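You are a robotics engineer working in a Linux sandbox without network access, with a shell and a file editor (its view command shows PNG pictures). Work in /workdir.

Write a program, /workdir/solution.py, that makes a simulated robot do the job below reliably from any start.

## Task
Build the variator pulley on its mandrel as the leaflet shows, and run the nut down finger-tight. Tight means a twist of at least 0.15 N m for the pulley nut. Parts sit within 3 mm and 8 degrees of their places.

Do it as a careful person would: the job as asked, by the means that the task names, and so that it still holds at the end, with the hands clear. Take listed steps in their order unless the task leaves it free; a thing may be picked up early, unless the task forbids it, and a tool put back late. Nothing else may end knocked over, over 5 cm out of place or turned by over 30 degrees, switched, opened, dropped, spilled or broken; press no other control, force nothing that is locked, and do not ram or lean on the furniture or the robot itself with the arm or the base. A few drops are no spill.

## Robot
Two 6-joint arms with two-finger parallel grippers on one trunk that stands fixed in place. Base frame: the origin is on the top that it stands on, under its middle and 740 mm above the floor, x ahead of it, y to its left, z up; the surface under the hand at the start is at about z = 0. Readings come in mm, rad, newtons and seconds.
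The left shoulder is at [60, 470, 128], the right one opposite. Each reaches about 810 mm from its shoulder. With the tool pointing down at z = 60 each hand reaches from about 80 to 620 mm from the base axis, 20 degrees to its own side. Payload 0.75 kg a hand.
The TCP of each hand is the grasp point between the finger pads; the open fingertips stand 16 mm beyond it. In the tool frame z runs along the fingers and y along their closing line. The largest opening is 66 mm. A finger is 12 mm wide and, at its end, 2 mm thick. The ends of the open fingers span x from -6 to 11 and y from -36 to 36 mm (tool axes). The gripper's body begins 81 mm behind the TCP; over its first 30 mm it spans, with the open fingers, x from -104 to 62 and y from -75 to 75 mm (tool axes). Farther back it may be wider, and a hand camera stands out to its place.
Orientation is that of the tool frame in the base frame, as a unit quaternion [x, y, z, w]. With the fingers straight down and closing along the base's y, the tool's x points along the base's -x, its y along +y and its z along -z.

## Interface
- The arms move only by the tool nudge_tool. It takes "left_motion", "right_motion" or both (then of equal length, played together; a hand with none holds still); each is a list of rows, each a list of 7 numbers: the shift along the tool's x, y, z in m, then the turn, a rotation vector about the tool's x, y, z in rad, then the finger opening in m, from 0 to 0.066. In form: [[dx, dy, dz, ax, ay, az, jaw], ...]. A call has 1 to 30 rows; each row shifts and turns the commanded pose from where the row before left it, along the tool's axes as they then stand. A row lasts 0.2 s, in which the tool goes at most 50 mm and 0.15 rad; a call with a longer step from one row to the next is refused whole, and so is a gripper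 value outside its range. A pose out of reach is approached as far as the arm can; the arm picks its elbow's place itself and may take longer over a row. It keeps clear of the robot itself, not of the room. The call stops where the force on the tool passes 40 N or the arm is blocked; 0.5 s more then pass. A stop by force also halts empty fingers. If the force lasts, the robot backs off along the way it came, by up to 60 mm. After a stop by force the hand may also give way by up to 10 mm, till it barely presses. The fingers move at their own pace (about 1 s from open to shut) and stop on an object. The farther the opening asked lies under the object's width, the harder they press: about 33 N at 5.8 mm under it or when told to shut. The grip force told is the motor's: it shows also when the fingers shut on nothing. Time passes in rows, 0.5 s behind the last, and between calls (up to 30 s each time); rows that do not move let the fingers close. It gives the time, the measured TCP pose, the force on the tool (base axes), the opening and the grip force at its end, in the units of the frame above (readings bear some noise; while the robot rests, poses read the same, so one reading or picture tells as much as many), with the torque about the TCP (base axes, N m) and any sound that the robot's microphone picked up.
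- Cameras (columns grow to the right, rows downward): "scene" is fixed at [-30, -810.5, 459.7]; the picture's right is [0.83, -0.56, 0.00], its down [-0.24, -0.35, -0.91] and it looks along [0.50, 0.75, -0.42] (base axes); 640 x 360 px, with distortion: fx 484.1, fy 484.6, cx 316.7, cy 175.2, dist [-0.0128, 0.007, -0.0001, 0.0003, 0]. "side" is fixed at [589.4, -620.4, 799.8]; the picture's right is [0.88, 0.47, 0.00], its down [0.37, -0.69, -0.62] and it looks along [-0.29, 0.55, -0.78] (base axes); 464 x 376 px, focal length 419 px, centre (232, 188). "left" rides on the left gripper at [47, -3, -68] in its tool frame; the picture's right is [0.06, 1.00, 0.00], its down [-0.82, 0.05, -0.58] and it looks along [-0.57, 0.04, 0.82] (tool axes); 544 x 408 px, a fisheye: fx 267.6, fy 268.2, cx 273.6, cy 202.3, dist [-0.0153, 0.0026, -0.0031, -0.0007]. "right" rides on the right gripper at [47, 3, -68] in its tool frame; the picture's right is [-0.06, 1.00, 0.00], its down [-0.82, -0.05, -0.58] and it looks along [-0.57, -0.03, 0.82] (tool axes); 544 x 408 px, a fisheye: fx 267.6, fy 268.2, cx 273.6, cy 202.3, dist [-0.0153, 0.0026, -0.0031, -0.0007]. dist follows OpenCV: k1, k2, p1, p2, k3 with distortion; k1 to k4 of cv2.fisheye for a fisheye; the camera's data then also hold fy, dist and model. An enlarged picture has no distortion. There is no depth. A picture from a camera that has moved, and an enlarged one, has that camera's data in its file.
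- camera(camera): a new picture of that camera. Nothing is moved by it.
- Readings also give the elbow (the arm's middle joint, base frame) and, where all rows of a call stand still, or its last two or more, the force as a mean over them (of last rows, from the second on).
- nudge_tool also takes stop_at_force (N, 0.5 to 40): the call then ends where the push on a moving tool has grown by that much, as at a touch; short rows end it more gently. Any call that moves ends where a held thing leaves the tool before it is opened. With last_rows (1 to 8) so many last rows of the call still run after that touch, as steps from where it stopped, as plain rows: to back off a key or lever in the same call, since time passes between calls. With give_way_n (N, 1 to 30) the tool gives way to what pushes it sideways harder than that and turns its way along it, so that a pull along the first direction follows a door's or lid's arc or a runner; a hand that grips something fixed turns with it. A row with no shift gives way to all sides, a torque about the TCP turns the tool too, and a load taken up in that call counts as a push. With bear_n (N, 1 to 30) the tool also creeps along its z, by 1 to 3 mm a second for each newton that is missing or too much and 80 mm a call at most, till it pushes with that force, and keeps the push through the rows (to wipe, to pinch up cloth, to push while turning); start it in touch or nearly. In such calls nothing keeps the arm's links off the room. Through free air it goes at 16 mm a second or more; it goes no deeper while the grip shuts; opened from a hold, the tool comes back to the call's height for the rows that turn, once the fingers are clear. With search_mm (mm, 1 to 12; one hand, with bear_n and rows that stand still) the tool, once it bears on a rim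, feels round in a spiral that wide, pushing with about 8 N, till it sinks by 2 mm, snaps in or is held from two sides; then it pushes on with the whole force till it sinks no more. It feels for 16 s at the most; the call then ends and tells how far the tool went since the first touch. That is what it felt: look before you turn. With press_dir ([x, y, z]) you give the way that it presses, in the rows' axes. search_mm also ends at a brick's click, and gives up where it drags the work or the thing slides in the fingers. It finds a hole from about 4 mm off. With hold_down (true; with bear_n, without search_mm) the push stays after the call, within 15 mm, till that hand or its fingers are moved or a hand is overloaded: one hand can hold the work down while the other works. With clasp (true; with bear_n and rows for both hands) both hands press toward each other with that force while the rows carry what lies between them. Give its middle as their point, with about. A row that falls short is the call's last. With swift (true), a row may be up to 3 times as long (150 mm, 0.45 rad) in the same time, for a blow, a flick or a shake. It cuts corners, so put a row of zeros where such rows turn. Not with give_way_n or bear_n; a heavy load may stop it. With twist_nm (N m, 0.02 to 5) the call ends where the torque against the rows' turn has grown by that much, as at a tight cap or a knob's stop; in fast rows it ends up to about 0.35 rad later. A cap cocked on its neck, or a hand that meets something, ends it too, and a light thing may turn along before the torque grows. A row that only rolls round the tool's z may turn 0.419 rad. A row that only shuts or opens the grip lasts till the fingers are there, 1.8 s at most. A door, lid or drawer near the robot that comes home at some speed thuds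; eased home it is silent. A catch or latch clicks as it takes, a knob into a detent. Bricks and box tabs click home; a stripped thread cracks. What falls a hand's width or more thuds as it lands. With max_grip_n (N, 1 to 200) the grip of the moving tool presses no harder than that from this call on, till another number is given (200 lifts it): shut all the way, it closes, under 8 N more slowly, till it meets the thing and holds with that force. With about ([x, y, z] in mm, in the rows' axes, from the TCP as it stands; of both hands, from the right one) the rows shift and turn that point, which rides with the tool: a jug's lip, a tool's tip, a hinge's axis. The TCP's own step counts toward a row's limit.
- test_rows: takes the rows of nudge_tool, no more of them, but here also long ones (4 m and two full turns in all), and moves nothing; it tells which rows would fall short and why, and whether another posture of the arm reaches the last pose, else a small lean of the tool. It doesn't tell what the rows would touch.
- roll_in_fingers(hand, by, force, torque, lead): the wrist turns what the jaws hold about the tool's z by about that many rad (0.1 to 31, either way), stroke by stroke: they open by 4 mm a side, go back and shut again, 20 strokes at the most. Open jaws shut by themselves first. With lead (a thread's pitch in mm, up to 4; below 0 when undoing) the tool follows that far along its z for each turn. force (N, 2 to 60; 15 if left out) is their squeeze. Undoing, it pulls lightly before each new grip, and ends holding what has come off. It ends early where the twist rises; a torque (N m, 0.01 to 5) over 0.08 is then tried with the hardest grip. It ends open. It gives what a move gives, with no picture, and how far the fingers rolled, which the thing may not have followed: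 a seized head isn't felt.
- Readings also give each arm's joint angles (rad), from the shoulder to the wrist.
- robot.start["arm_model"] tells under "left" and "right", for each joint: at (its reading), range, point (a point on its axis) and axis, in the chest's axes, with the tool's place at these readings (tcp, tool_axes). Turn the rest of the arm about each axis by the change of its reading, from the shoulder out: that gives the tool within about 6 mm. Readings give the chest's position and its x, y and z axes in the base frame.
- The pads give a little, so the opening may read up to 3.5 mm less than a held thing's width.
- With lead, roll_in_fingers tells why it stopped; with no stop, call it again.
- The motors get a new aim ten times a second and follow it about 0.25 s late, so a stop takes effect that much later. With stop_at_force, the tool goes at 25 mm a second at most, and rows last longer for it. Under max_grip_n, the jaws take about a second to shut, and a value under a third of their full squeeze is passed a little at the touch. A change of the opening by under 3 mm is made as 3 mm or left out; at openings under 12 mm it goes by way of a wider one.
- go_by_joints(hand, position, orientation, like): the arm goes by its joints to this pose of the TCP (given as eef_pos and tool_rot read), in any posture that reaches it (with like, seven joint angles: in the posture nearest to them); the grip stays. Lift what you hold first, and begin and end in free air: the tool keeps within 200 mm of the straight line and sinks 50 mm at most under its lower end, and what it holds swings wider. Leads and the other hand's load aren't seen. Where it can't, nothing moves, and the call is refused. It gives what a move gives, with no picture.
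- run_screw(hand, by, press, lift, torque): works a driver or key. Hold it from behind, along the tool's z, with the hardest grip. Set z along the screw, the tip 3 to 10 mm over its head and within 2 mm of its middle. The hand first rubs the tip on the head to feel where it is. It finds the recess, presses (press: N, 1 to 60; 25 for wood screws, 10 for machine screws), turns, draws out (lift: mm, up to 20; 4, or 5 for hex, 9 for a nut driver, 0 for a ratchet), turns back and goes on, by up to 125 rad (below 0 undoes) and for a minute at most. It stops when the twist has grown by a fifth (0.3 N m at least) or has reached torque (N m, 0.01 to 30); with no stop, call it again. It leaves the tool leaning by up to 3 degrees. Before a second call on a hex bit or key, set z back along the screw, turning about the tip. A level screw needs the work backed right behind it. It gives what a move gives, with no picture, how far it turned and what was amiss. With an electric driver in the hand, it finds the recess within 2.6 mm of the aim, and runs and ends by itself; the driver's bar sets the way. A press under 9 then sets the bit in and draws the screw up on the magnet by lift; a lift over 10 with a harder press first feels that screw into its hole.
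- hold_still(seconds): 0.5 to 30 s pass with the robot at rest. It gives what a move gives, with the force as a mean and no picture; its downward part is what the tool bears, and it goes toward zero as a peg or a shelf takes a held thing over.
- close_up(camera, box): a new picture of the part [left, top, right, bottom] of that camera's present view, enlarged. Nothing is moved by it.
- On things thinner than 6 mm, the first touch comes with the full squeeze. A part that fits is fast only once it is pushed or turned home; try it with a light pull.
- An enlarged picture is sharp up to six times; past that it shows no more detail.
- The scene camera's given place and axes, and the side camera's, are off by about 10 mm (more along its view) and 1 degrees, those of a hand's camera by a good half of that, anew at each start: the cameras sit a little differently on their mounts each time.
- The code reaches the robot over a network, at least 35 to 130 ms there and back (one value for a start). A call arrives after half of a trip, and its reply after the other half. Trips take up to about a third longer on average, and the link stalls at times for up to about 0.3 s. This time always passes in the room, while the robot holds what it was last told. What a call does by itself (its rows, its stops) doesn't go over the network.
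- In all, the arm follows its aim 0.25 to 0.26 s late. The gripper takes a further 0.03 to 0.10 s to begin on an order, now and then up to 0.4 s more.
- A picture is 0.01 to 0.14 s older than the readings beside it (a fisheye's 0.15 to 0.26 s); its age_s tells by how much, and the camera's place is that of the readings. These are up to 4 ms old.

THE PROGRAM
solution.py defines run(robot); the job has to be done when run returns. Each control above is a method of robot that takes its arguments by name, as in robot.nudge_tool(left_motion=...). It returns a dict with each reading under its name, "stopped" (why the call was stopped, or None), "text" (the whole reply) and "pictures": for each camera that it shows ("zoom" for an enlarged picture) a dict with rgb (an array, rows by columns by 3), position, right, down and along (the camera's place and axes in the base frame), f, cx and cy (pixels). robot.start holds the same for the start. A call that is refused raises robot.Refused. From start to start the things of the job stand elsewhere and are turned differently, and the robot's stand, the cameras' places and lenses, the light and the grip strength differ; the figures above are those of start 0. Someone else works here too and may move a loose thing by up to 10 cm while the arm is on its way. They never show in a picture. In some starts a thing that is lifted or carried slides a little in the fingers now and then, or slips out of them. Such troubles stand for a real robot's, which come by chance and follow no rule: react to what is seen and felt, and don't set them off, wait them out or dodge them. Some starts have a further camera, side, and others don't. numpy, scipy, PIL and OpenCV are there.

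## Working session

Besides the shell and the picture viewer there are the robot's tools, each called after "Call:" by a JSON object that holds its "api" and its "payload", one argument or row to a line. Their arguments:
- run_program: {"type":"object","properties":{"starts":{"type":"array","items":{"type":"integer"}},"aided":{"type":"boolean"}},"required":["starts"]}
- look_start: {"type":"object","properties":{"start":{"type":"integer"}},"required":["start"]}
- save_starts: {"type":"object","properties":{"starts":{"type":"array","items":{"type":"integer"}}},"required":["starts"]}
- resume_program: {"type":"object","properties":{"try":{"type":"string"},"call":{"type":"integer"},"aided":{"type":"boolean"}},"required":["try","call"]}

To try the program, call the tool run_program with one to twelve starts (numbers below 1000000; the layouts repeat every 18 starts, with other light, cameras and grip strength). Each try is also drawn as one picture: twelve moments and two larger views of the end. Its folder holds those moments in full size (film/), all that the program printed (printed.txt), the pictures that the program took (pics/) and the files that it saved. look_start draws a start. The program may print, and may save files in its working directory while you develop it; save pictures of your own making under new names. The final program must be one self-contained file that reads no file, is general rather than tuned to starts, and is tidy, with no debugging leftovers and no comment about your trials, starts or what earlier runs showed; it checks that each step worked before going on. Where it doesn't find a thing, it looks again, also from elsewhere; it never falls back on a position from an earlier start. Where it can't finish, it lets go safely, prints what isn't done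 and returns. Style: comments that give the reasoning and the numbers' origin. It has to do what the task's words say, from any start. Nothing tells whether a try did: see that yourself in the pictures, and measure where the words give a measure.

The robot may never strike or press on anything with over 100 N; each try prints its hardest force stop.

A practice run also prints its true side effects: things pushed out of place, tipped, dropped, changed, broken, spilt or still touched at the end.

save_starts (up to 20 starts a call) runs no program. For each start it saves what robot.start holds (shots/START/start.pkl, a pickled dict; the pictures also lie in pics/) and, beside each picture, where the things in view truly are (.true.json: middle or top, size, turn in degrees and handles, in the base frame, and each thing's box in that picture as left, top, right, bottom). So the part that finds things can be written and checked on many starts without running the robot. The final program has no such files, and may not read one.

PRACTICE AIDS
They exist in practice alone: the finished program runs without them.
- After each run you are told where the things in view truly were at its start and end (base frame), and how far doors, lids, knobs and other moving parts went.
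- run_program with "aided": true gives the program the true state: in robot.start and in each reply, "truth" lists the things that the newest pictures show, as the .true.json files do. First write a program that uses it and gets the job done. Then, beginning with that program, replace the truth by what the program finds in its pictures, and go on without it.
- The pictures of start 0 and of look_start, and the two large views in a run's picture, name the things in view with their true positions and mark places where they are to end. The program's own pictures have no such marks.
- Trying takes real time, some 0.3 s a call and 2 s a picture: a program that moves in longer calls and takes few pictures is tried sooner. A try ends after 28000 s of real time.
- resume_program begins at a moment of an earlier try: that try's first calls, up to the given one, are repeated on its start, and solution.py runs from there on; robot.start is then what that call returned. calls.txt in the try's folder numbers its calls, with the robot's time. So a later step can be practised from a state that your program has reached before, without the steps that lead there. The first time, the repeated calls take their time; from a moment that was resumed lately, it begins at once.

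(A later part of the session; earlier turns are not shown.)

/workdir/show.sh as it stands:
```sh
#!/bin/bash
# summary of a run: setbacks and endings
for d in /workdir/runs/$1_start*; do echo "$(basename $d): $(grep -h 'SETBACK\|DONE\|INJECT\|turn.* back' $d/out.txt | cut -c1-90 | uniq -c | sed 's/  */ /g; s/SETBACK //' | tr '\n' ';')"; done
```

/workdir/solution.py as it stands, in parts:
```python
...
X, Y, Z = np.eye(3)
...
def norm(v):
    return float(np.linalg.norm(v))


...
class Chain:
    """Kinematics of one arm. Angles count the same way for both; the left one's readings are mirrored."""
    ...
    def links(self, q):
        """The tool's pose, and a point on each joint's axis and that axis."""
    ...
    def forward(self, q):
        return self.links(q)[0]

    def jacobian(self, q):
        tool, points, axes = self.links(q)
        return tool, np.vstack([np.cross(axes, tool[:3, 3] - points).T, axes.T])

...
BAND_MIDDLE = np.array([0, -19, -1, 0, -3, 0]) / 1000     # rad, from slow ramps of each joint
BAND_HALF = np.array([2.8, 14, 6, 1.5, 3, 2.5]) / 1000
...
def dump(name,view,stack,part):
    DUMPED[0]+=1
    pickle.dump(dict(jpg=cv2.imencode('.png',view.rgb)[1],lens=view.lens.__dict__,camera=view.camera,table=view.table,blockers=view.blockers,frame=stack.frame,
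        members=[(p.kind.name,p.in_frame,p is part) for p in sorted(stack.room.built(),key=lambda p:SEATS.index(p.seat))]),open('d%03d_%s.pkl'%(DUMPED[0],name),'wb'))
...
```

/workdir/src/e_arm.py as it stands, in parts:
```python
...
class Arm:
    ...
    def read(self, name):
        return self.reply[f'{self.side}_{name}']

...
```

Call:
{"api": "run_program", "payload": {
  "starts": [108,109,110,111,112,113,114,116,117,118]
}}

```text
start 108: the program ran to its end; ended at 1236 s after 704 calls; force stops 0; side effects: none; picture: runs/038_start108/film.png
truly, at the start (base frame, mm): steel bush middle [361.0, 151.0, 17.0], turned 87.0 degrees; sliding pulley face middle [159.0, 35.0, 19.0], turned 27.0 degrees; ramp plate middle [429.0, 235.0, 5.0], turned 24.0 degrees; roller weight middle [291.0, -270.0, 17.0], turned -90.0 degrees; roller weight middle [291.0, -315.0, 17.0], turned -91.0 degrees; roller weight middle [291.0, -360.0, 17.0], turned -90.0 degrees; roller weight middle [329.0, -270.0, 17.0], turned -90.0 degrees; roller weight middle [329.0, -315.0, 17.0], turned -90.0 degrees; roller weight middle [329.0, -360.0, 17.0], turned -90.0 degrees; slide guide middle [330.0, -139.0, 20.0], turned 106.0 degrees; slide guide middle [439.0, -263.0, 18.0], turned 93.0 degrees; slide guide middle [309.0, -392.0, 18.0], turned 153.0 degrees; thick washer middle [417.0, -394.0, 18.0], turned -90.0 degrees; pulley nut middle [217.0, -189.0, 7.0], turned -30.0 degrees; leaflet middle [623.0, -153.0, 133.0], turned -88.0 degrees
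truly, at the end (base frame, mm): steel bush middle [390.0, -110.0, 61.0], turned 60.0 degrees; sliding pulley face middle [390.0, -110.0, 63.0], turned -118.0 degrees; ramp plate middle [390.0, -110.0, 82.0], turned 0.0 degrees; roller weight middle [404.0, -132.0, 67.0], turned -58.0 degrees; roller weight middle [402.0, -87.0, 67.0], turned -118.0 degrees; roller weight middle [364.0, -111.0, 67.0], turned 1.0 degrees; roller weight middle [416.0, -109.0, 67.0], turned -179.0 degrees; roller weight middle [376.0, -88.0, 67.0], turned -58.0 degrees; roller weight middle [378.0, -133.0, 67.0], turned -118.0 degrees; slide guide middle [358.0, -92.0, 80.0], turned 151.0 degrees; slide guide middle [422.0, -91.0, 80.0], turned 31.0 degrees; slide guide middle [391.0, -147.0, 80.0], turned -89.0 degrees; thick washer middle [390.0, -109.0, 89.0], turned -66.0 degrees; pulley nut middle [390.0, -110.0, 97.0], turned -48.0 degrees
steel bush: it is not as it was
The pulley is built, and the nut is down and tight with about 0.32 N m.

start 109: the program ran to its end; ended at 1267 s after 734 calls; force stops 0; side effects: none; picture: runs/038_start109/film.png
truly, at the start (base frame, mm): steel bush middle [213.0, 307.0, 17.0], turned -43.0 degrees; sliding pulley face middle [213.0, -48.0, 19.0], turned 168.0 degrees; ramp plate middle [255.0, 119.0, 5.0], turned -107.0 degrees; roller weight middle [291.0, -220.0, 17.0], turned -90.0 degrees; roller weight middle [291.0, -265.0, 17.0], turned -90.0 degrees; roller weight middle [291.0, -310.0, 17.0], turned -90.0 degrees; roller weight middle [329.0, -220.0, 17.0], turned -90.0 degrees; roller weight middle [329.0, -265.0, 17.0], turned -90.0 degrees; roller weight middle [329.0, -310.0, 17.0], turned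 -90.0 degrees; slide guide middle [348.0, 52.0, 10.0], turned -111.0 degrees; slide guide middle [283.0, -411.0, 10.0], turned 108.0 degrees; slide guide middle [131.0, -215.0, 10.0], turned 73.0 degrees; thick washer middle [417.0, -344.0, 18.0], turned -90.0 degrees; pulley nut middle [504.0, 149.0, 7.0], turned 31.0 degrees; leaflet middle [576.0, -120.0, 133.0], turned -94.0 degrees
truly, at the end (base frame, mm): steel bush middle [390.0, -60.0, 61.0], turned -84.0 degrees; sliding pulley face middle [390.0, -60.0, 63.0], turned 121.0 degrees; ramp plate middle [390.0, -60.0, 82.0], turned -120.0 degrees; roller weight middle [404.0, -82.0, 67.0], turned -59.0 degrees; roller weight middle [402.0, -37.0, 67.0], turned -119.0 degrees; roller weight middle [364.0, -61.0, 67.0], turned 2.0 degrees; roller weight middle [416.0, -60.0, 67.0], turned -178.0 degrees; roller weight middle [377.0, -38.0, 67.0], turned -59.0 degrees; roller weight middle [378.0, -83.0, 67.0], turned -119.0 degrees; slide guide middle [358.0, -42.0, 80.0], turned 151.0 degrees; slide guide middle [391.0, -98.0, 80.0], turned -89.0 degrees; slide guide middle [422.0, -41.0, 80.0], turned 31.0 degrees; thick washer middle [391.0, -60.0, 89.0], turned -86.0 degrees; pulley nut middle [390.0, -60.0, 97.0], turned 13.0 degrees
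steel bush: the left hand fell short
The pulley is built, and the nut is down and tight with about 0.29 N m.

start 110: the program ran to its end; ended at 1266 s after 715 calls; force stops 0; side effects: none; picture: runs/038_start110/film.png
truly, at the start (base frame, mm): steel bush middle [361.0, 169.0, 17.0], turned 111.0 degrees; sliding pulley face middle [195.0, 172.0, 19.0], turned -125.0 degrees; ramp plate middle [367.0, 467.0, 5.0], turned -171.0 degrees; roller weight middle [291.0, -120.0, 17.0], turned -90.0 degrees; roller weight middle [291.0, -165.0, 17.0], turned -90.0 degrees; roller weight middle [291.0, -210.0, 17.0], turned -90.0 degrees; roller weight middle [329.0, -120.0, 17.0], turned -90.0 degrees; roller weight middle [329.0, -165.0, 17.0], turned -90.0 degrees; roller weight middle [329.0, -210.0, 17.0], turned -96.0 degrees; slide guide middle [473.0, -39.0, 10.0], turned 177.0 degrees; slide guide middle [209.0, -155.0, 10.0], turned -106.0 degrees; slide guide middle [282.0, 52.0, 10.0], turned -154.0 degrees; thick washer middle [417.0, -244.0, 18.0], turned -90.0 degrees; pulley nut middle [243.0, 360.0, 7.0], turned -114.0 degrees; leaflet middle [608.0, 72.0, 133.0], turned -89.0 degrees
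truly, at the end (base frame, mm): steel bush middle [390.0, 40.0, 61.0], turned 75.0 degrees; sliding pulley face middle [390.0, 40.0, 63.0], turned -120.0 degrees; ramp plate middle [390.0, 40.0, 82.0], turned 118.0 degrees; roller weight middle [402.0, 17.0, 67.0], turned -60.0 degrees; roller weight middle [403.0, 62.0, 67.0], turned -118.0 degrees; roller weight middle [364.0, 39.0, 67.0], turned 180.0 degrees; roller weight middle [416.0, 39.0, 67.0], turned 180.0 degrees; roller weight middle [377.0, 63.0, 67.0], turned -60.0 degrees; roller weight middle [377.0, 17.0, 67.0], turned -120.0 degrees; slide guide middle [358.0, 59.0, 80.0], turned 149.0 degrees; slide guide middle [422.0, 58.0, 80.0], turned 29.0 degrees; slide guide middle [389.0, 3.0, 80.0], turned -91.0 degrees; thick washer middle [391.0, 40.0, 89.0], turned -56.0 degrees; pulley nut middle [390.0, 40.0, 97.0], turned 176.0 degrees
nut: the left hand fell short
The pulley is built, and the nut is down and tight with about 0.34 N m.

start 111: the program ran to its end; ended at 1413 s after 780 calls; force stops 0; side effects: none; picture: runs/038_start111/film.png
truly, at the start (base frame, mm): steel bush middle [248.0, 340.0, 17.0], turned -147.0 degrees; sliding pulley face middle [212.0, 101.0, 19.0], turned 6.0 degrees; ramp plate middle [496.0, 344.0, 5.0], turned -135.0 degrees; roller weight middle [291.0, -170.0, 17.0], turned -90.0 degrees; roller weight middle [291.0, -215.0, 17.0], turned -90.0 degrees; roller weight middle [292.0, -260.0, 17.0], turned -92.0 degrees; roller weight middle [329.0, -170.0, 17.0], turned -90.0 degrees; roller weight middle [329.0, -215.0, 17.0], turned -90.0 degrees; roller weight middle [329.0, -260.0, 17.0], turned -90.0 degrees; slide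 guide middle [122.0, -200.0, 10.0], turned -93.0 degrees; slide guide middle [494.0, -238.0, 10.0], turned -108.0 degrees; slide guide middle [469.0, -87.0, 10.0], turned 171.0 degrees; thick washer middle [417.0, -294.0, 18.0], turned -90.0 degrees; pulley nut middle [460.0, 120.0, 7.0], turned -140.0 degrees; leaflet middle [601.0, 6.0, 133.0], turned -92.0 degrees
truly, at the end (base frame, mm): steel bush middle [390.0, -10.0, 61.0], turned -171.0 degrees; sliding pulley face middle [390.0, -10.0, 63.0], turned 0.0 degrees; ramp plate middle [390.0, -10.0, 82.0], turned -121.0 degrees; roller weight middle [403.0, -32.0, 67.0], turned -60.0 degrees; roller weight middle [403.0, 13.0, 67.0], turned -120.0 degrees; roller weight middle [378.0, 13.0, 67.0], turned -60.0 degrees; roller weight middle [416.0, -9.0, 67.0], turned 180.0 degrees; roller weight middle [364.0, -9.0, 67.0], turned 180.0 degrees; roller weight middle [377.0, -32.0, 67.0], turned -120.0 degrees; slide guide middle [423.0, 9.0, 80.0], turned 30.0 degrees; slide guide middle [390.0, -47.0, 80.0], turned -91.0 degrees; slide guide middle [358.0, 9.0, 80.0], turned 150.0 degrees; thick washer middle [390.0, -10.0, 89.0], turned -51.0 degrees; pulley nut middle [390.0, -10.0, 97.0], turned -170.0 degrees
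ramp plate: it stuck 4 mm above its seat
nut: it is not as it was
The pulley is built, and the nut is down and tight with about 0.32 N m.

start 112: the program ran to its end; ended at 1146 s after 657 calls; force stops 0; side effects: none; picture: runs/038_start112/film.png
truly, at the start (base frame, mm): steel bush middle [341.0, -57.0, 17.0], turned -154.0 degrees; sliding pulley face middle [226.0, 158.0, 19.0], turned 113.0 degrees; ramp plate middle [248.0, 351.0, 5.0], turned -109.0 degrees; roller weight middle [141.0, -220.0, 17.0], turned -90.0 degrees; roller weight middle [141.0, -265.0, 17.0], turned -90.0 degrees; roller weight middle [141.0, -310.0, 17.0], turned -90.0 degrees; roller weight middle [179.0, -220.0, 17.0], turned -90.0 degrees; roller weight middle [179.0, -265.0, 17.0], turned -90.0 degrees; roller weight middle [179.0, -310.0, 17.0], turned -90.0 degrees; slide guide middle [333.0, -330.0, 10.0], turned 138.0 degrees; slide guide middle [144.0, -128.0, 10.0], turned -39.0 degrees; slide guide middle [321.0, -257.0, 10.0], turned 113.0 degrees; thick washer middle [267.0, -344.0, 18.0], turned -90.0 degrees; pulley nut middle [344.0, -107.0, 7.0], turned -93.0 degrees
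truly, at the end (base frame, mm): steel bush middle [240.0, -60.0, 61.0], turned -153.0 degrees; sliding pulley face middle [240.0, -60.0, 63.0], turned 120.0 degrees; ramp plate middle [240.0, -60.0, 82.0], turned -121.0 degrees; roller weight middle [254.0, -82.0, 67.0], turned 120.0 degrees; roller weight middle [266.0, -60.0, 67.0], turned 180.0 degrees; roller weight middle [253.0, -37.0, 67.0], turned -120.0 degrees; roller weight middle [228.0, -37.0, 67.0], turned -60.0 degrees; roller weight middle [214.0, -60.0, 67.0], turned 180.0 degrees; roller weight middle [227.0, -82.0, 67.0], turned -120.0 degrees; slide guide middle [240.0, -97.0, 80.0], turned -91.0 degrees; slide guide middle [208.0, -41.0, 80.0], turned 150.0 degrees; slide guide middle [272.0, -42.0, 80.0], turned 29.0 degrees; thick washer middle [240.0, -59.0, 89.0], turned -63.0 degrees; pulley nut middle [240.0, -60.0, 97.0], turned -108.0 degrees
The pulley is built, and the nut is down and tight with about 0.28 N m.

start 113: the program ran to its end; ended at 1117 s after 652 calls; force stops 0; side effects: none; picture: runs/038_start113/film.png
truly, at the start (base frame, mm): steel bush middle [164.0, -11.0, 17.0], turned -43.0 degrees; sliding pulley face middle [201.0, 183.0, 19.0], turned 79.0 degrees; ramp plate middle [435.0, 355.0, 5.0], turned 119.0 degrees; roller weight middle [241.0, -120.0, 17.0], turned -90.0 degrees; roller weight middle [241.0, -165.0, 17.0], turned -90.0 degrees; roller weight middle [241.0, -210.0, 17.0], turned -90.0 degrees; roller weight middle [279.0, -120.0, 17.0], turned -90.0 degrees; roller weight middle [279.0, -165.0, 17.0], turned -90.0 degrees; roller weight middle [279.0, -210.0, 17.0], turned -90.0 degrees; slide guide middle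 [406.0, 205.0, 10.0], turned -109.0 degrees; slide guide middle [513.0, -269.0, 10.0], turned 111.0 degrees; slide guide middle [367.0, 178.0, 10.0], turned 55.0 degrees; thick washer middle [367.0, -244.0, 18.0], turned -90.0 degrees; pulley nut middle [201.0, 45.0, 7.0], turned 65.0 degrees; leaflet middle [584.0, 40.0, 133.0], turned -90.0 degrees
truly, at the end (base frame, mm): steel bush middle [340.0, 40.0, 61.0], turned 19.0 degrees; sliding pulley face middle [340.0, 40.0, 63.0], turned 123.0 degrees; ramp plate middle [340.0, 40.0, 82.0], turned 121.0 degrees; roller weight middle [354.0, 18.0, 67.0], turned -57.0 degrees; roller weight middle [352.0, 63.0, 67.0], turned 63.0 degrees; roller weight middle [314.0, 38.0, 67.0], turned -177.0 degrees; roller weight middle [366.0, 41.0, 67.0], turned -177.0 degrees; roller weight middle [326.0, 62.0, 67.0], turned -57.0 degrees; roller weight middle [328.0, 16.0, 67.0], turned -117.0 degrees; slide guide middle [341.0, 3.0, 80.0], turned -88.0 degrees; slide guide middle [307.0, 57.0, 80.0], turned 152.0 degrees; slide guide middle [372.0, 60.0, 80.0], turned 32.0 degrees; thick washer middle [340.0, 40.0, 89.0], turned -59.0 degrees; pulley nut middle [340.0, 40.0, 97.0], turned 74.0 degrees
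The pulley is built, and the nut is down and tight with about 0.28 N m.

start 114: the program ran to its end; ended at 1243 s after 713 calls; force stops 0; side effects: none; picture: runs/038_start114/film.png
truly, at the start (base frame, mm): steel bush middle [325.0, 234.0, 17.0], turned 113.0 degrees; sliding pulley face middle [149.0, 139.0, 19.0], turned -169.0 degrees; ramp plate middle [399.0, 389.0, 5.0], turned -94.0 degrees; roller weight middle [191.0, -70.0, 17.0], turned -90.0 degrees; roller weight middle [191.0, -115.0, 17.0], turned -90.0 degrees; roller weight middle [193.0, -160.0, 17.0], turned -88.0 degrees; roller weight middle [229.0, -70.0, 17.0], turned -90.0 degrees; roller weight middle [229.0, -115.0, 17.0], turned -90.0 degrees; roller weight middle [229.0, -160.0, 17.0], turned -90.0 degrees; slide guide middle [323.0, 155.0, 20.0], turned -120.0 degrees; slide guide middle [500.0, -202.0, 10.0], turned -117.0 degrees; slide guide middle [225.0, -195.0, 18.0], turned -88.0 degrees; thick washer middle [317.0, -194.0, 18.0], turned -90.0 degrees; pulley nut middle [144.0, 44.0, 7.0], turned 72.0 degrees; leaflet middle [508.0, 91.0, 133.0], turned -96.0 degrees
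truly, at the end (base frame, mm): steel bush middle [290.0, 90.0, 61.0], turned 103.0 degrees; sliding pulley face middle [290.0, 90.0, 63.0], turned -119.0 degrees; ramp plate middle [290.0, 90.0, 82.0], turned -120.0 degrees; roller weight middle [316.0, 89.0, 67.0], turned 1.0 degrees; roller weight middle [276.0, 112.0, 67.0], turned -59.0 degrees; roller weight middle [276.0, 68.0, 67.0], turned -119.0 degrees; roller weight middle [303.0, 68.0, 67.0], turned -59.0 degrees; roller weight middle [303.0, 112.0, 67.0], turned -119.0 degrees; roller weight middle [264.0, 90.0, 67.0], turned 1.0 degrees; slide guide middle [290.0, 53.0, 80.0], turned -90.0 degrees; slide guide middle [258.0, 108.0, 80.0], turned 150.0 degrees; slide guide middle [322.0, 109.0, 80.0], turned 30.0 degrees; thick washer middle [291.0, 90.0, 89.0], turned -46.0 degrees; pulley nut middle [290.0, 90.0, 97.0], turned 72.0 degrees
The pulley is built, and the nut is down and tight with about 0.29 N m.

start 116: the program ran to its end; ended at 1144 s after 664 calls; force stops 0; side effects: none; picture: runs/038_start116/film.png
truly, at the start (base frame, mm): steel bush middle [179.0, 185.0, 17.0], turned 17.0 degrees; sliding pulley face middle [231.0, 80.0, 19.0], turned 115.0 degrees; ramp plate middle [386.0, 239.0, 5.0], turned -132.0 degrees; roller weight middle [191.0, -270.0, 17.0], turned -90.0 degrees; roller weight middle [191.0, -315.0, 17.0], turned -90.0 degrees; roller weight middle [191.0, -360.0, 17.0], turned -90.0 degrees; roller weight middle [229.0, -270.0, 17.0], turned -90.0 degrees; roller weight middle [229.0, -315.0, 17.0], turned -90.0 degrees; roller weight middle [229.0, -360.0, 17.0], turned -90.0 degrees; slide guide middle [356.0, 63.0, 10.0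], turned 114.0 degrees; slide guide middle [206.0, -35.0, 10.0], turned -58.0 degrees; slide guide middle [296.0, -199.0, 10.0], turned -26.0 degrees; thick washer middle [317.0, -394.0, 18.0], turned -90.0 degrees; pulley nut middle [174.0, -99.0, 7.0], turned -86.0 degrees; leaflet middle [493.0, -75.0, 133.0], turned -89.0 degrees
truly, at the end (base frame, mm): steel bush middle [290.0, -110.0, 61.0], turned 16.0 degrees; sliding pulley face middle [289.0, -110.0, 63.0], turned 121.0 degrees; ramp plate middle [290.0, -110.0, 82.0], turned -120.0 degrees; roller weight middle [302.0, -133.0, 67.0], turned -59.0 degrees; roller weight middle [315.0, -110.0, 67.0], turned -179.0 degrees; roller weight middle [263.0, -110.0, 67.0], turned -179.0 degrees; roller weight middle [301.0, -87.0, 67.0], turned -119.0 degrees; roller weight middle [276.0, -88.0, 67.0], turned -59.0 degrees; roller weight middle [276.0, -133.0, 67.0], turned -119.0 degrees; slide guide middle [257.0, -92.0, 80.0], turned 150.0 degrees; slide guide middle [289.0, -148.0, 80.0], turned -90.0 degrees; slide guide middle [322.0, -92.0, 80.0], turned 30.0 degrees; thick washer middle [289.0, -110.0, 89.0], turned -57.0 degrees; pulley nut middle [290.0, -110.0, 97.0], turned -167.0 degrees
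The pulley is built, and the nut is down and tight with about 0.28 N m.

start 117: the program ran to its end; ended at 1287 s after 725 calls; force stops 0; side effects: none; picture: runs/038_start117/film.png
truly, at the start (base frame, mm): steel bush middle [291.0, 364.0, 17.0], turned -120.0 degrees; sliding pulley face middle [253.0, 140.0, 19.0], turned 79.0 degrees; ramp plate middle [432.0, 345.0, 5.0], turned 18.0 degrees; roller weight middle [291.0, -120.0, 17.0], turned -90.0 degrees; roller weight middle [296.0, -165.0, 17.0], turned -89.0 degrees; roller weight middle [295.0, -210.0, 17.0], turned -90.0 degrees; roller weight middle [329.0, -120.0, 17.0], turned -90.0 degrees; roller weight middle [329.0, -165.0, 17.0], turned -90.0 degrees; roller weight middle [329.0, -210.0, 17.0], turned -90.0 degrees; slide guide middle [466.0, -152.0, 10.0], turned 33.0 degrees; slide guide middle [421.0, 139.0, 6.0], turned 83.0 degrees; slide guide middle [283.0, 51.0, 10.0], turned -62.0 degrees; thick washer middle [410.0, -186.0, 13.0], turned -89.0 degrees; pulley nut middle [481.0, -59.0, 7.0], turned 53.0 degrees; leaflet middle [627.0, 2.0, 133.0], turned -91.0 degrees
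truly, at the end (base frame, mm): steel bush middle [390.0, 40.0, 61.0], turned -148.0 degrees; sliding pulley face middle [390.0, 40.0, 63.0], turned 119.0 degrees; ramp plate middle [390.0, 40.0, 82.0], turned -2.0 degrees; roller weight middle [402.0, 17.0, 67.0], turned -61.0 degrees; roller weight middle [404.0, 62.0, 67.0], turned -121.0 degrees; roller weight middle [364.0, 41.0, 67.0], turned -1.0 degrees; roller weight middle [416.0, 39.0, 67.0], turned -1.0 degrees; roller weight middle [378.0, 62.0, 67.0], turned -61.0 degrees; roller weight middle [377.0, 18.0, 67.0], turned -121.0 degrees; slide guide middle [423.0, 57.0, 80.0], turned 28.0 degrees; slide guide middle [359.0, 59.0, 80.0], turned 149.0 degrees; slide guide middle [389.0, 2.0, 80.0], turned -92.0 degrees; thick washer middle [390.0, 39.0, 89.0], turned -136.0 degrees; pulley nut middle [390.0, 40.0, 97.0], turned 54.0 degrees
The pulley is built, and the nut is down and tight with about 0.31 N m.

start 118: the program ran to its end; ended at 1341 s after 767 calls; force stops 0; side effects: none; picture: runs/038_start118/film.png
truly, at the start (base frame, mm): steel bush middle [141.0, 44.0, 17.0], turned -116.0 degrees; sliding pulley face middle [211.0, 287.0, 19.0], turned 23.0 degrees; ramp plate middle [224.0, 496.0, 5.0], turned 143.0 degrees; roller weight middle [143.0, -70.0, 17.0], turned -89.0 degrees; roller weight middle [141.0, -115.0, 17.0], turned -90.0 degrees; roller weight middle [141.0, -160.0, 17.0], turned -90.0 degrees; roller weight middle [179.0, -70.0, 17.0], turned -90.0 degrees; roller weight middle [179.0, -115.0, 17.0], turned -90.0 degrees; roller weight middle [179.0, -160.0, 17.0], turned -90.0 degrees; slide guide middle [295.0, -290.0, 10.0],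 turned 61.0 degrees; slide guide middle [109.0, 5.0, 10.0], turned -174.0 degrees; slide guide middle [336.0, 130.0, 10.0], turned 162.0 degrees; thick washer middle [271.0, -171.0, 10.0], turned -97.0 degrees; pulley nut middle [330.0, -36.0, 7.0], turned 128.0 degrees; leaflet middle [484.0, 90.0, 133.0], turned -90.0 degrees
truly, at the end (base frame, mm): steel bush middle [240.0, 90.0, 61.0], turned -167.0 degrees; sliding pulley face middle [240.0, 90.0, 63.0], turned -2.0 degrees; ramp plate middle [240.0, 90.0, 82.0], turned 117.0 degrees; roller weight middle [214.0, 90.0, 67.0], turned -2.0 degrees; roller weight middle [227.0, 67.0, 67.0], turned -122.0 degrees; roller weight middle [266.0, 89.0, 67.0], turned 178.0 degrees; roller weight middle [252.0, 67.0, 67.0], turned -62.0 degrees; roller weight middle [228.0, 113.0, 67.0], turned -62.0 degrees; roller weight middle [254.0, 111.0, 67.0], turned -122.0 degrees; slide guide middle [273.0, 107.0, 80.0], turned 28.0 degrees; slide guide middle [209.0, 110.0, 80.0], turned 148.0 degrees; slide guide middle [239.0, 52.0, 80.0], turned -92.0 degrees; thick washer middle [240.0, 90.0, 89.0], turned -110.0 degrees; pulley nut middle [240.0, 90.0, 97.0], turned 70.0 degrees
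The pulley is built, and the nut is down and tight with about 0.29 N m.
```

```bash
cd /workdir && ./show.sh 038; for s in 109 110; do echo == $s; grep -n -B8 -A6 "fell short" runs/038_start$s/out.txt | cut -c1-220; done; python3 - <<'E'
import pickle,numpy as np
np.set_printoptions(precision=3,suppress=True,linewidth=220)
for s in (109,110):
    L=pickle.load(open(f'runs/038_start{s}/arm.pkl','rb'))
    for i,(side,before,aimb,aims,path,after,done,learn,rest,force,load,edge,trim) in enumerate(L):
        e=after-path[-1]
        if np.abs(e).max()>0.04: print(s,i,side,'from',before,'to',path[-1],'err',e,'n',len(path),done,rest,force,load)
E
```

```text
038_start108:  1 it is not as it was; 1 turn back 3.8; 1 turned back 0.4; 1 DONE 0.32 0.02;
038_start109:  1 the left hand fell short; 1 DONE 0.29 -0.29;
038_start110:  1 the left hand fell short; 1 DONE 0.34 0.62;
038_start111:  1 it stuck 4 mm above its seat; 1 turn back -5.8; 1 turned back -0.4; 1 it is not as it was; 1 DONE 0.32 -0.16;
038_start112:  1 DONE 0.28 -0.21;
038_start113:  1 DONE 0.28 0.28;
038_start114:  1 turn back -2.7; 1 turned back -0.8; 1 DONE 0.3 0.12;
038_start116:  1 DONE 0.28 -0.23;
038_start117:  1 DONE 0.31 0.31;
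038_start118:  1 DONE 0.29 0.17;
== 109
36-   creep 2.9 1.23
37-   creep 1.1 0.85
38-   sink 0.1 [0.301 0.114 0.69 ] [1.3, 0.5, 4.2]
39-  grip 18.4 33.1 [0.323 0.159 0.262]
40-   firm 0.84 159  moved 0.84 159
41-  hold 0.84 159 [-0.152  0.197  0.275 -0.034  0.013  0.018] 18.4
42-    [k003]
43-deliver left True [391.742 -60.788  44.4  ] lean 28
44:SETBACK the left hand fell short
45-deliver left False [190.  50.   0.] lean 28
46-   firm 0.83 156  moved 0.83 156
47-  hold 0.83 156 [ 0.115  0.009 -0.05   0.     0.056 -0.   ] 18.4
48-    [k004]
49-   creep 23.1 2.76
50-   creep 11.3 0.99
== 110
576-   creep 3.5 0.82
577-   sink 2.5 [-0.314  0.512  1.839] [0.9, 1.5, 4.3]
578-   sink 0.0 [-0.847  1.114 -0.657] [1.1, -0.9, 4.4]
579-  grip 18.1 33.0 [-0.992  0.966 -1.011]
580-   firm 0.67 95  moved 0.68 96
581-  hold 0.67 95 [ 0.129  0.266  0.27   0.457  2.791 -0.587] 18.1
582-    [k092]
583-deliver left True [388.45   38.717  98.218] lean 11
584:SETBACK the left hand fell short
585-deliver left True [388.45   38.717  98.218] lean 11
586-  stack 0.65 82 [-0.463 -0.684 -0.477] [-0.189  0.62   0.157]
587-    [k093]
588-   firm 0.70 105  moved 0.70 105
589-  hold 0.7 105 [ 0.047 -0.022  0.194  0.153  0.425 -0.105] 18.1
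590-    [k094]
109 501 right from [ 0.86   0.639  0.999  0.087  1.535 -1.955] to [0.853 0.655 0.972 0.084 1.536 0.136] err [ 0.     0.006 -0.012  0.002  0.012 -0.152] n 30 False 0 [-0.4, -1.1, -0.3] None
109 517 right from [ 0.857  0.652  0.974  0.084  1.539 -0.48 ] to [ 0.855  0.653  0.973  0.084  1.538 -0.372] err [ 0.001 -0.     0.001 -0.001  0.001 -0.045] n 1 True 3 [-3.9, -5.3, -12.3] None
110 488 left from [-0.915  0.698  0.906  0.009  1.532 -2.571] to [-0.913  0.737  0.838  0.005  1.57  -0.478] err [ 0.002 -0.025  0.043  0.002 -0.02  -1.506] n 30 False 0 [5.4, -6.1, 5.4] None
110 498 left from [-0.907  0.731  0.846  0.005  1.557 -0.85 ] to [-0.911  0.734  0.841  0.005  1.569 -0.741] err [ 0.004 -0.003  0.005 -0.002 -0.012 -0.041] n 1 True 3 [-4.7, 7.4, 0.5] None
```

```bash
cd /workdir && python3 - <<'E'
import pickle,numpy as np,sys
np.set_printoptions(precision=3,suppress=True,linewidth=220)
sys.path.insert(0,'.')
import os; os.chdir('/tmp'); sys.path.insert(0,'/workdir')
import solution as S
for s,lay in ((109,1),(110,2)):
    st=pickle.load(open(f'/workdir/shots/{lay}/start.pkl','rb')); C={k:S.Chain(st,k) for k in('left','right')}
    L=pickle.load(open(f'/workdir/runs/038_start{s}/arm.pkl','rb'))
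    for i,(side,before,aimb,aims,path,after,done,learn,rest,force,load,edge,trim) in enumerate(L):
        e=C[side].forward(after)[:3,3]-C[side].forward(path[-1])[:3,3]
        if np.linalg.norm(e)>11 and done:
            print(s,i,side,'from',before,'to',path[-1],'err',after-path[-1],e,'n',len(path),done,rest,force,load,'trim',trim)
            print('    ',C[side].forward(before)[:3,3],C[side].forward(path[-1])[:3,3])
E
```

```text
109 42 left from [-0.002 -0.396  1.822  0.021  1.705 -0.028] to [-0.542  0.63   1.084 -0.209  1.302  1.057] err [-0.004  0.018  0.005 -0.    -0.005  0.002] [ -2.106  -1.425 -11.342] n 14 True 2 [-7.6, 4.1, 0.1] None trim [-0.004  0.013 -0.004  0.002 -0.001 -0.003]
     [298.3   473.853 271.302] [508.422 153.292  98.513]
109 50 left from [-0.643 -0.62   2.754 -0.328  0.574  0.628] to [-1.022  0.706  0.82   0.024  1.131 -0.032] err [-0.004  0.019  0.012 -0.    -0.004 -0.01 ] [ -2.618  -0.502 -16.304] n 18 True 2 [-9.6, 15.9, -4.7] steel bush trim [-0.     0.022 -0.008  0.001 -0.002 -0.007]
     [210.909 313.478  69.752] [393.644 -67.579 154.401]
110 40 left from [-0.429 -0.616  2.568 -0.106  0.933  0.164] to [-1.011  0.306  1.621 -0.157  0.999  0.647] err [-0.     0.018  0.009 -0.002 -0.007  0.001] [ -1.215   1.511 -11.195] n 11 True 2 [-5.6, 8.3, -0.7] None trim [ 0.001  0.024 -0.004 -0.001 -0.01   0.   ]
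     [239.204 369.21  103.28 ] [287.972  56.009  98.154]
110 44 right from [-0.028 -0.387  1.796  0.035  1.71  -0.023] to [0.793 0.595 1.108 0.032 1.17  0.273] err [ 0.01   0.014  0.009 -0.002 -0.005  0.011] [ -5.04    2.823 -10.485] n 16 True 2 [-9.4, -10.3, -1.3] None trim [ 0.007  0.016 -0.015 -0.003  0.005  0.011]
     [ 302.595 -470.089  277.133] [454.328 -61.669 110.657]
110 261 left from [-0.022 -0.127  2.199  0.017  0.942 -0.173] to [-1.044  0.602  0.995  0.002  1.433  0.013] err [-0.012 -0.003  0.035  0.001 -0.02  -0.006] [-7.039 -0.123 -9.134] n 16 True 2 [-7.7, 13.0, -4.8] ramp plate trim [-0.001  0.016 -0.017  0.003  0.004 -0.002]
     [369.433 465.674  90.766] [332.293   2.204 135.437]
110 382 left from [-0.478 -0.414  2.616 -0.091  0.764  0.543] to [-0.939  0.605  0.992  0.093  1.381 -0.42 ] err [ 0.006  0.026  0.003 -0.007 -0.011  0.003] [  2.2    -0.125 -15.026] n 15 True 2 [-9.2, 13.5, -3.8] nut trim [ 0.006  0.025 -0.013 -0.     0.    -0.001]
     [241.766 361.604  53.334] [400.894  34.944 137.097]
```

```bash
cd /workdir && cat > t8.py <<'E'
import pickle,numpy as np,sys,glob,os
np.set_printoptions(precision=2,suppress=True,linewidth=220)
os.chdir('/tmp'); sys.path.insert(0,'/workdir')
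import solution as S
st=pickle.load(open(f'/workdir/shots/1/start.pkl','rb')); C={k:S.Chain(st,k) for k in('left','right')}
rows=[]
for f in sorted(glob.glob('/workdir/runs/03[8]_*/arm.pkl')+glob.glob('/workdir/runs/02[79]_*/arm.pkl')):
    for (side,before,aimb,aims,path,after,done,learn,rest,force,load,edge,trim) in pickle.load(open(f,'rb')):
        if done and learn and rest>=1:
            rows.append(dict(f=f,side=side,before=before,aim=aims[-1],goal=path[-1],after=after,load=load,edge=edge,n=len(path),trim=trim,rest=rest,prev=path[-2] if len(path)>1 else before,force=force))
pickle.dump(rows,open('/tmp/rows.pkl','wb'))
print(len(rows))
A=np.array([r['after'] for r in rows]); aim=np.array([r['aim'] for r in rows]); E=np.array([r['edge'] for r in rows]); n=np.array([r['n'] for r in rows]); B=np.array([r['before'] for r in rows])
G=np.array([r['goal'] for r in rows]); P=np.array([r['prev'] for r in rows])
# horizontal levers
def levers(q):
    t,p,a=C['left'].links(q); com=t[:3,3]-100*t[:3,2]
    return [[np.cross(x-p[j],-S.Z)@a[j]*(j<=k)/500 for x,k in ((p[2],1),(p[3],2),(t[:3,3],5))] for j in range(6)]
Lv=np.array([levers(q) for q in A])
for j in range(6):
  for name,m in (('long',(n>5)&(abs(G-P)[:,j]>0.004)),('short',(n<=5)&(abs(A-B)[:,j]>0.003))):
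    y=(aim-A)[m,j]*1000
    out=[]
    for cols in ([np.ones(m.sum()),E[m,j]],[np.ones(m.sum()),E[m,j],*Lv[m,j].T],[np.ones(m.sum()),E[m,j],*Lv[m,j].T,*(E[m,j]*abs(Lv[m,j].T))]):
        X=np.array(cols).T; c=np.linalg.lstsq(X,y,rcond=None)[0]; out.append('%s sd %.1f'%(c,np.std(y-X@c)))
    print(j,name,m.sum(),' | '.join(out))
E
OMP_NUM_THREADS=1 python3 t8.py
```

```text
8804
0 long 1575 [-0.292  1.517] sd 4.6 | [-0.292  1.517  0.     0.     0.   ] sd 4.6 | [-0.292  1.517  0.     0.     0.     0.     0.     0.   ] sd 4.6
0 short 2504 [0.008 1.871] sd 3.4 | [0.008 1.871 0.    0.    0.   ] sd 3.4 | [0.008 1.871 0.    0.    0.    0.    0.    0.   ] sd 3.4
1 long 1529 [-11.937   6.601] sd 8.0 | [-18.086  11.468 -49.253  22.296  -3.586] sd 6.0 | [  0.168  -3.644  -7.069 -14.181  -4.804  -5.389  13.335   7.738] sd 5.1
1 short 5299 [-17.518  13.181] sd 7.2 | [-13.211  13.068 -33.446   3.625   2.649] sd 5.7 | [ -2.427   2.532 -15.428 -11.133  -1.034   2.062   6.768   4.452] sd 5.1
2 long 1562 [-8.683  7.214] sd 8.0 | [ 1.875  6.989  0.    -7.531 -9.999] sd 7.9 | [ -3.007  11.322  -0.     -1.905  -7.303  -0.    -19.792  11.708] sd 7.9
2 short 6405 [-7.761  7.376] sd 9.1 | [ -5.694   7.249  -0.     19.373 -21.725] sd 9.0 | [ -5.135   6.341  -0.     17.524 -20.928   0.      3.498  -1.775] sd 9.0
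3 long 982 [0.048 2.935] sd 3.3 | [  0.048   2.121   0.      0.    -20.728] sd 3.1 | [  0.045   2.178   0.      0.    -21.97    0.      0.     -2.047] sd 3.1
3 short 2720 [2.121 3.412] sd 51.6 | [  2.177   3.179   0.      0.    -15.59 ] sd 51.6 | [  2.18    4.04   -0.      0.    -21.314   0.      0.    -22.531] sd 51.5
4 long 1499 [-0.888  3.365] sd 5.8 | [-0.555  3.191  0.     0.    -9.473] sd 5.8 | [-0.545  3.116 -0.     0.    -9.06   0.     0.     1.776] sd 5.8
4 short 6645 [-1.909  3.646] sd 7.1 | [-1.851  3.651  0.     0.    -2.092] sd 7.1 | [ -1.669   4.355   0.      0.     -6.213   0.      0.    -15.806] sd 7.1
5 long 1761 [-0.173  2.75 ] sd 5.4 | [-0.173  2.75   0.     0.    -0.   ] sd 5.4 | [-0.173  2.75   0.     0.    -0.     0.     0.    -0.   ] sd 5.4
5 short 4277 [-0.892  2.898] sd 40.5 | [-0.892  2.898  0.     0.     0.   ] sd 40.5 | [-0.892  2.898  0.     0.     0.     0.     0.     0.   ] sd 40.5
```

```bash
cd /workdir && cat > t9.py <<'E'
import pickle,numpy as np,sys,glob,os
np.set_printoptions(precision=2,suppress=True,linewidth=220)
os.chdir('/tmp'); sys.path.insert(0,'/workdir')
import solution as S
st=pickle.load(open(f'/workdir/shots/1/start.pkl','rb')); C=S.Chain(st,'left')
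rows=pickle.load(open('/tmp/rows.pkl','rb'))
for r in rows:
    r['J']=C.jacobian(r['after'])[1][:3]; t,p,a=C.links(r['after']); r['reach']=np.hypot(*(p[3]-C.shoulder)[:2])/500
    r['asked']=abs(r['goal']-r['before'])>S.STANDS_STILL; r['far']=np.linalg.norm(C.forward(r['before'])[:3,3]-t[:3,3])
R=np.array([r['reach'] for r in rows]); E=np.array([r['edge'] for r in rows]); Y=np.array([r['aim']-r['after'] for r in rows]); m=np.array([abs(r['after']-r['before'])>0.003 for r in rows])
print(np.percentile(R,[0,10,50,90,100]))
for j in (0,1,2,4):
    X=np.c_[np.ones(len(R)),R,E[:,j],E[:,j]*R][m[:,j]]; y=Y[m[:,j],j]*1000; ok=abs(y)<60
    c=np.linalg.lstsq(X[ok],y[ok],rcond=None)[0]; print(j,c,np.std(y[ok]-X[ok]@c))
def sim(model,fade):
    trim={}; out={'long':[],'short':[]}
    for r in rows:
        k=(r['f'],r['side']); t=trim.get(k,np.zeros(6))
        t=t*fade(r)
        res=np.clip(r['aim']-r['after']-model(r)-t,-.05,.05)*r['asked']
        trim[k]=np.clip(t+0.6*res,-.03,.03)
        out['long' if r['far']>60 else 'short'].append(-r['J']@res)
    for k,v in out.items():
        v=np.array(v); print('   ',k,len(v),'sd',v.std(0),'z pct',np.percentile(v[:,2],[0,1,50,99,100]),'xy99',np.percentile(np.hypot(*v[:,:2].T),[99,100]))
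m0=lambda r:S.BAND_MIDDLE+r['edge']*S.BAND_HALF
def m1(r):
    mid,half=S.BAND_MIDDLE.copy(),S.BAND_HALF.copy(); mid[1]=-0.0245*r['reach']/0.9*1.0; half[1]=0.002+0.0155*r['reach']/0.9; mid[2]=-0.0075; half[2]=0.007
    return mid+r['edge']*half
for name,model in (('now',m0),('grav',m1)):
    for fn,fade in (('keep',lambda r:1),('exp300',lambda r:np.exp(-r['far']/300)),('exp100',lambda r:np.exp(-r['far']/100))):
        print(name,fn); sim(model,fade)
E
OMP_NUM_THREADS=1 python3 t9.py
```

```text
[0.256 0.486 0.918 1.063 1.158]
0 [-0.748  0.85   3.965 -2.732] 3.7714994765813232
1 [  4.757 -25.818   0.314  14.317] 5.167855507414505
2 [-6.622 -1.398  6.128  1.298] 8.850341067020087
4 [-0.839 -1.13   3.261  0.309] 6.938956173292637
now keep
    long 1824 sd [2.11  1.527 4.834] z pct [-16.277 -12.114  -0.396   8.069   9.952] xy99 [6.665 9.872]
    short 6980 sd [0.884 0.815 1.79 ] z pct [-11.594  -5.999  -0.121   3.848  10.171] xy99 [3.34  8.392]
now exp300
    long 1824 sd [1.897 1.442 3.46 ] z pct [-9.947 -7.823 -0.831  5.525  7.058] xy99 [6.087 8.615]
    short 6980 sd [0.845 0.814 1.714] z pct [-11.876  -5.631  -0.204   3.608  10.135] xy99 [3.285 8.165]
now exp100
    long 1824 sd [1.824 1.571 3.214] z pct [-10.441  -8.05   -1.02    5.201   7.571] xy99 [6.068 8.999]
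    short 6980 sd [0.835 0.857 1.732] z pct [-12.267  -5.894  -0.396   3.388  10.094] xy99 [3.264 7.734]
grav keep
    long 1824 sd [1.761 1.472 2.557] z pct [-8.211 -6.585 -0.835  5.016  9.548] xy99 [5.737 9.81 ]
    short 6980 sd [0.87  0.822 3.006] z pct [-14.662  -7.649  -0.126   7.662  14.316] xy99 [3.288 8.699]
grav exp300
    long 1824 sd [1.535 1.341 2.108] z pct [-6.255 -4.515  0.526  5.78  10.024] xy99 [4.87 7.58]
    short 6980 sd [0.837 0.795 2.958] z pct [-13.36   -7.311   0.076   7.838  14.03 ] xy99 [3.112 8.473]
grav exp100
    long 1824 sd [1.534 1.354 2.038] z pct [-6.387 -3.777  1.096  6.278  9.854] xy99 [4.901 7.781]
    short 6980 sd [0.825 0.784 2.908] z pct [-11.337  -6.638   0.268   7.983  13.999] xy99 [3.019 8.051]
```

```bash
cd /workdir && python3 - <<'E'
s=open('t9.py').read()
s=s[:s.index("def m1")]+'''
def mk(a,b,c,e,eh):
    def m(r):
        mid,half=S.BAND_MIDDLE.copy(),S.BAND_HALF.copy(); mid[1]=(c+a*r['reach'])/1000; half[1]=b*r['reach']/1000; mid[2]=e/1000; half[2]=eh/1000
        return mid+r['edge']*half
    return m
for args in ((-20.5,14.5,0,-1,6),(-20.5,14.5,0,-7,7),(-25.8,14.5,4.8,-7,7)):
    for fn,fade in (('keep',lambda r:1),('exp300',lambda r:np.exp(-r['far']/300)),('half',lambda r:0.5 if r['far']>60 else 1)):
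        print(args,fn); sim(mk(*args),fade)
'''
open('t9.py','w').write(s)
E
OMP_NUM_THREADS=1 python3 t9.py | tail -27
```

```text
(-20.5, 14.5, 0, -1, 6) keep
    long 1824 sd [1.785 1.437 1.753] z pct [-6.805 -4.722 -0.223  3.802  6.11 ] xy99 [5.725 9.812]
    short 6980 sd [0.883 0.821 1.46 ] z pct [-10.976  -4.547   0.013   3.864  10.166] xy99 [3.299 8.394]
(-20.5, 14.5, 0, -1, 6) exp300
    long 1824 sd [1.568 1.356 1.624] z pct [-7.604 -5.519 -1.317  2.289  3.985] xy99 [5.261 8.529]
    short 6980 sd [0.846 0.818 1.44 ] z pct [-10.331  -4.558  -0.188   3.597  10.114] xy99 [3.273 8.166]
(-20.5, 14.5, 0, -1, 6) half
    long 1824 sd [1.542 1.358 1.649] z pct [-7.64  -5.91  -1.289  2.5    3.981] xy99 [5.279 7.883]
    short 6980 sd [0.867 0.818 1.459] z pct [-10.977  -4.556  -0.082   3.774  10.164] xy99 [3.306 8.394]
(-20.5, 14.5, 0, -7, 7) keep
    long 1824 sd [1.758 1.442 1.597] z pct [-6.543 -4.354 -0.177  3.843  5.533] xy99 [5.653 9.804]
    short 6980 sd [0.865 0.8   1.442] z pct [-10.475  -4.335   0.018   4.077   9.729] xy99 [3.241 8.691]
(-20.5, 14.5, 0, -7, 7) exp300
    long 1824 sd [1.513 1.3   1.475] z pct [-5.924 -4.478 -0.242  3.211  5.924] xy99 [4.857 7.632]
    short 6980 sd [0.832 0.775 1.407] z pct [-10.313  -4.311   0.002   3.955   9.766] xy99 [3.057 8.464]
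(-20.5, 14.5, 0, -7, 7) half
    long 1824 sd [1.524 1.3   1.518] z pct [-6.93  -4.787 -0.22   3.394  5.472] xy99 [5.036 7.385]
    short 6980 sd [0.854 0.794 1.436] z pct [-10.475  -4.326   0.006   4.044   9.729] xy99 [3.197 8.691]
(-25.8, 14.5, 4.8, -7, 7) keep
    long 1824 sd [1.755 1.441 1.4  ] z pct [-5.234 -3.574 -0.134  3.52   5.047] xy99 [5.671 9.805]
    short 6980 sd [0.864 0.799 1.428] z pct [-10.496  -4.245   0.044   4.156   9.688] xy99 [3.247 8.69 ]
(-25.8, 14.5, 4.8, -7, 7) exp300
    long 1824 sd [1.519 1.3   1.368] z pct [-5.849 -4.111 -0.353  2.88   5.838] xy99 [4.862 7.631]
    short 6980 sd [0.831 0.774 1.396] z pct [-9.606 -4.181  0.001  4.017  9.712] xy99 [3.056 8.463]
(-25.8, 14.5, 4.8, -7, 7) half
    long 1824 sd [1.529 1.301 1.378] z pct [-6.773 -4.423 -0.354  2.964  5.562] xy99 [5.021 7.383]
    short 6980 sd [0.853 0.793 1.424] z pct [-10.496  -4.245   0.019   4.123   9.687] xy99 [3.203 8.69 ]
```

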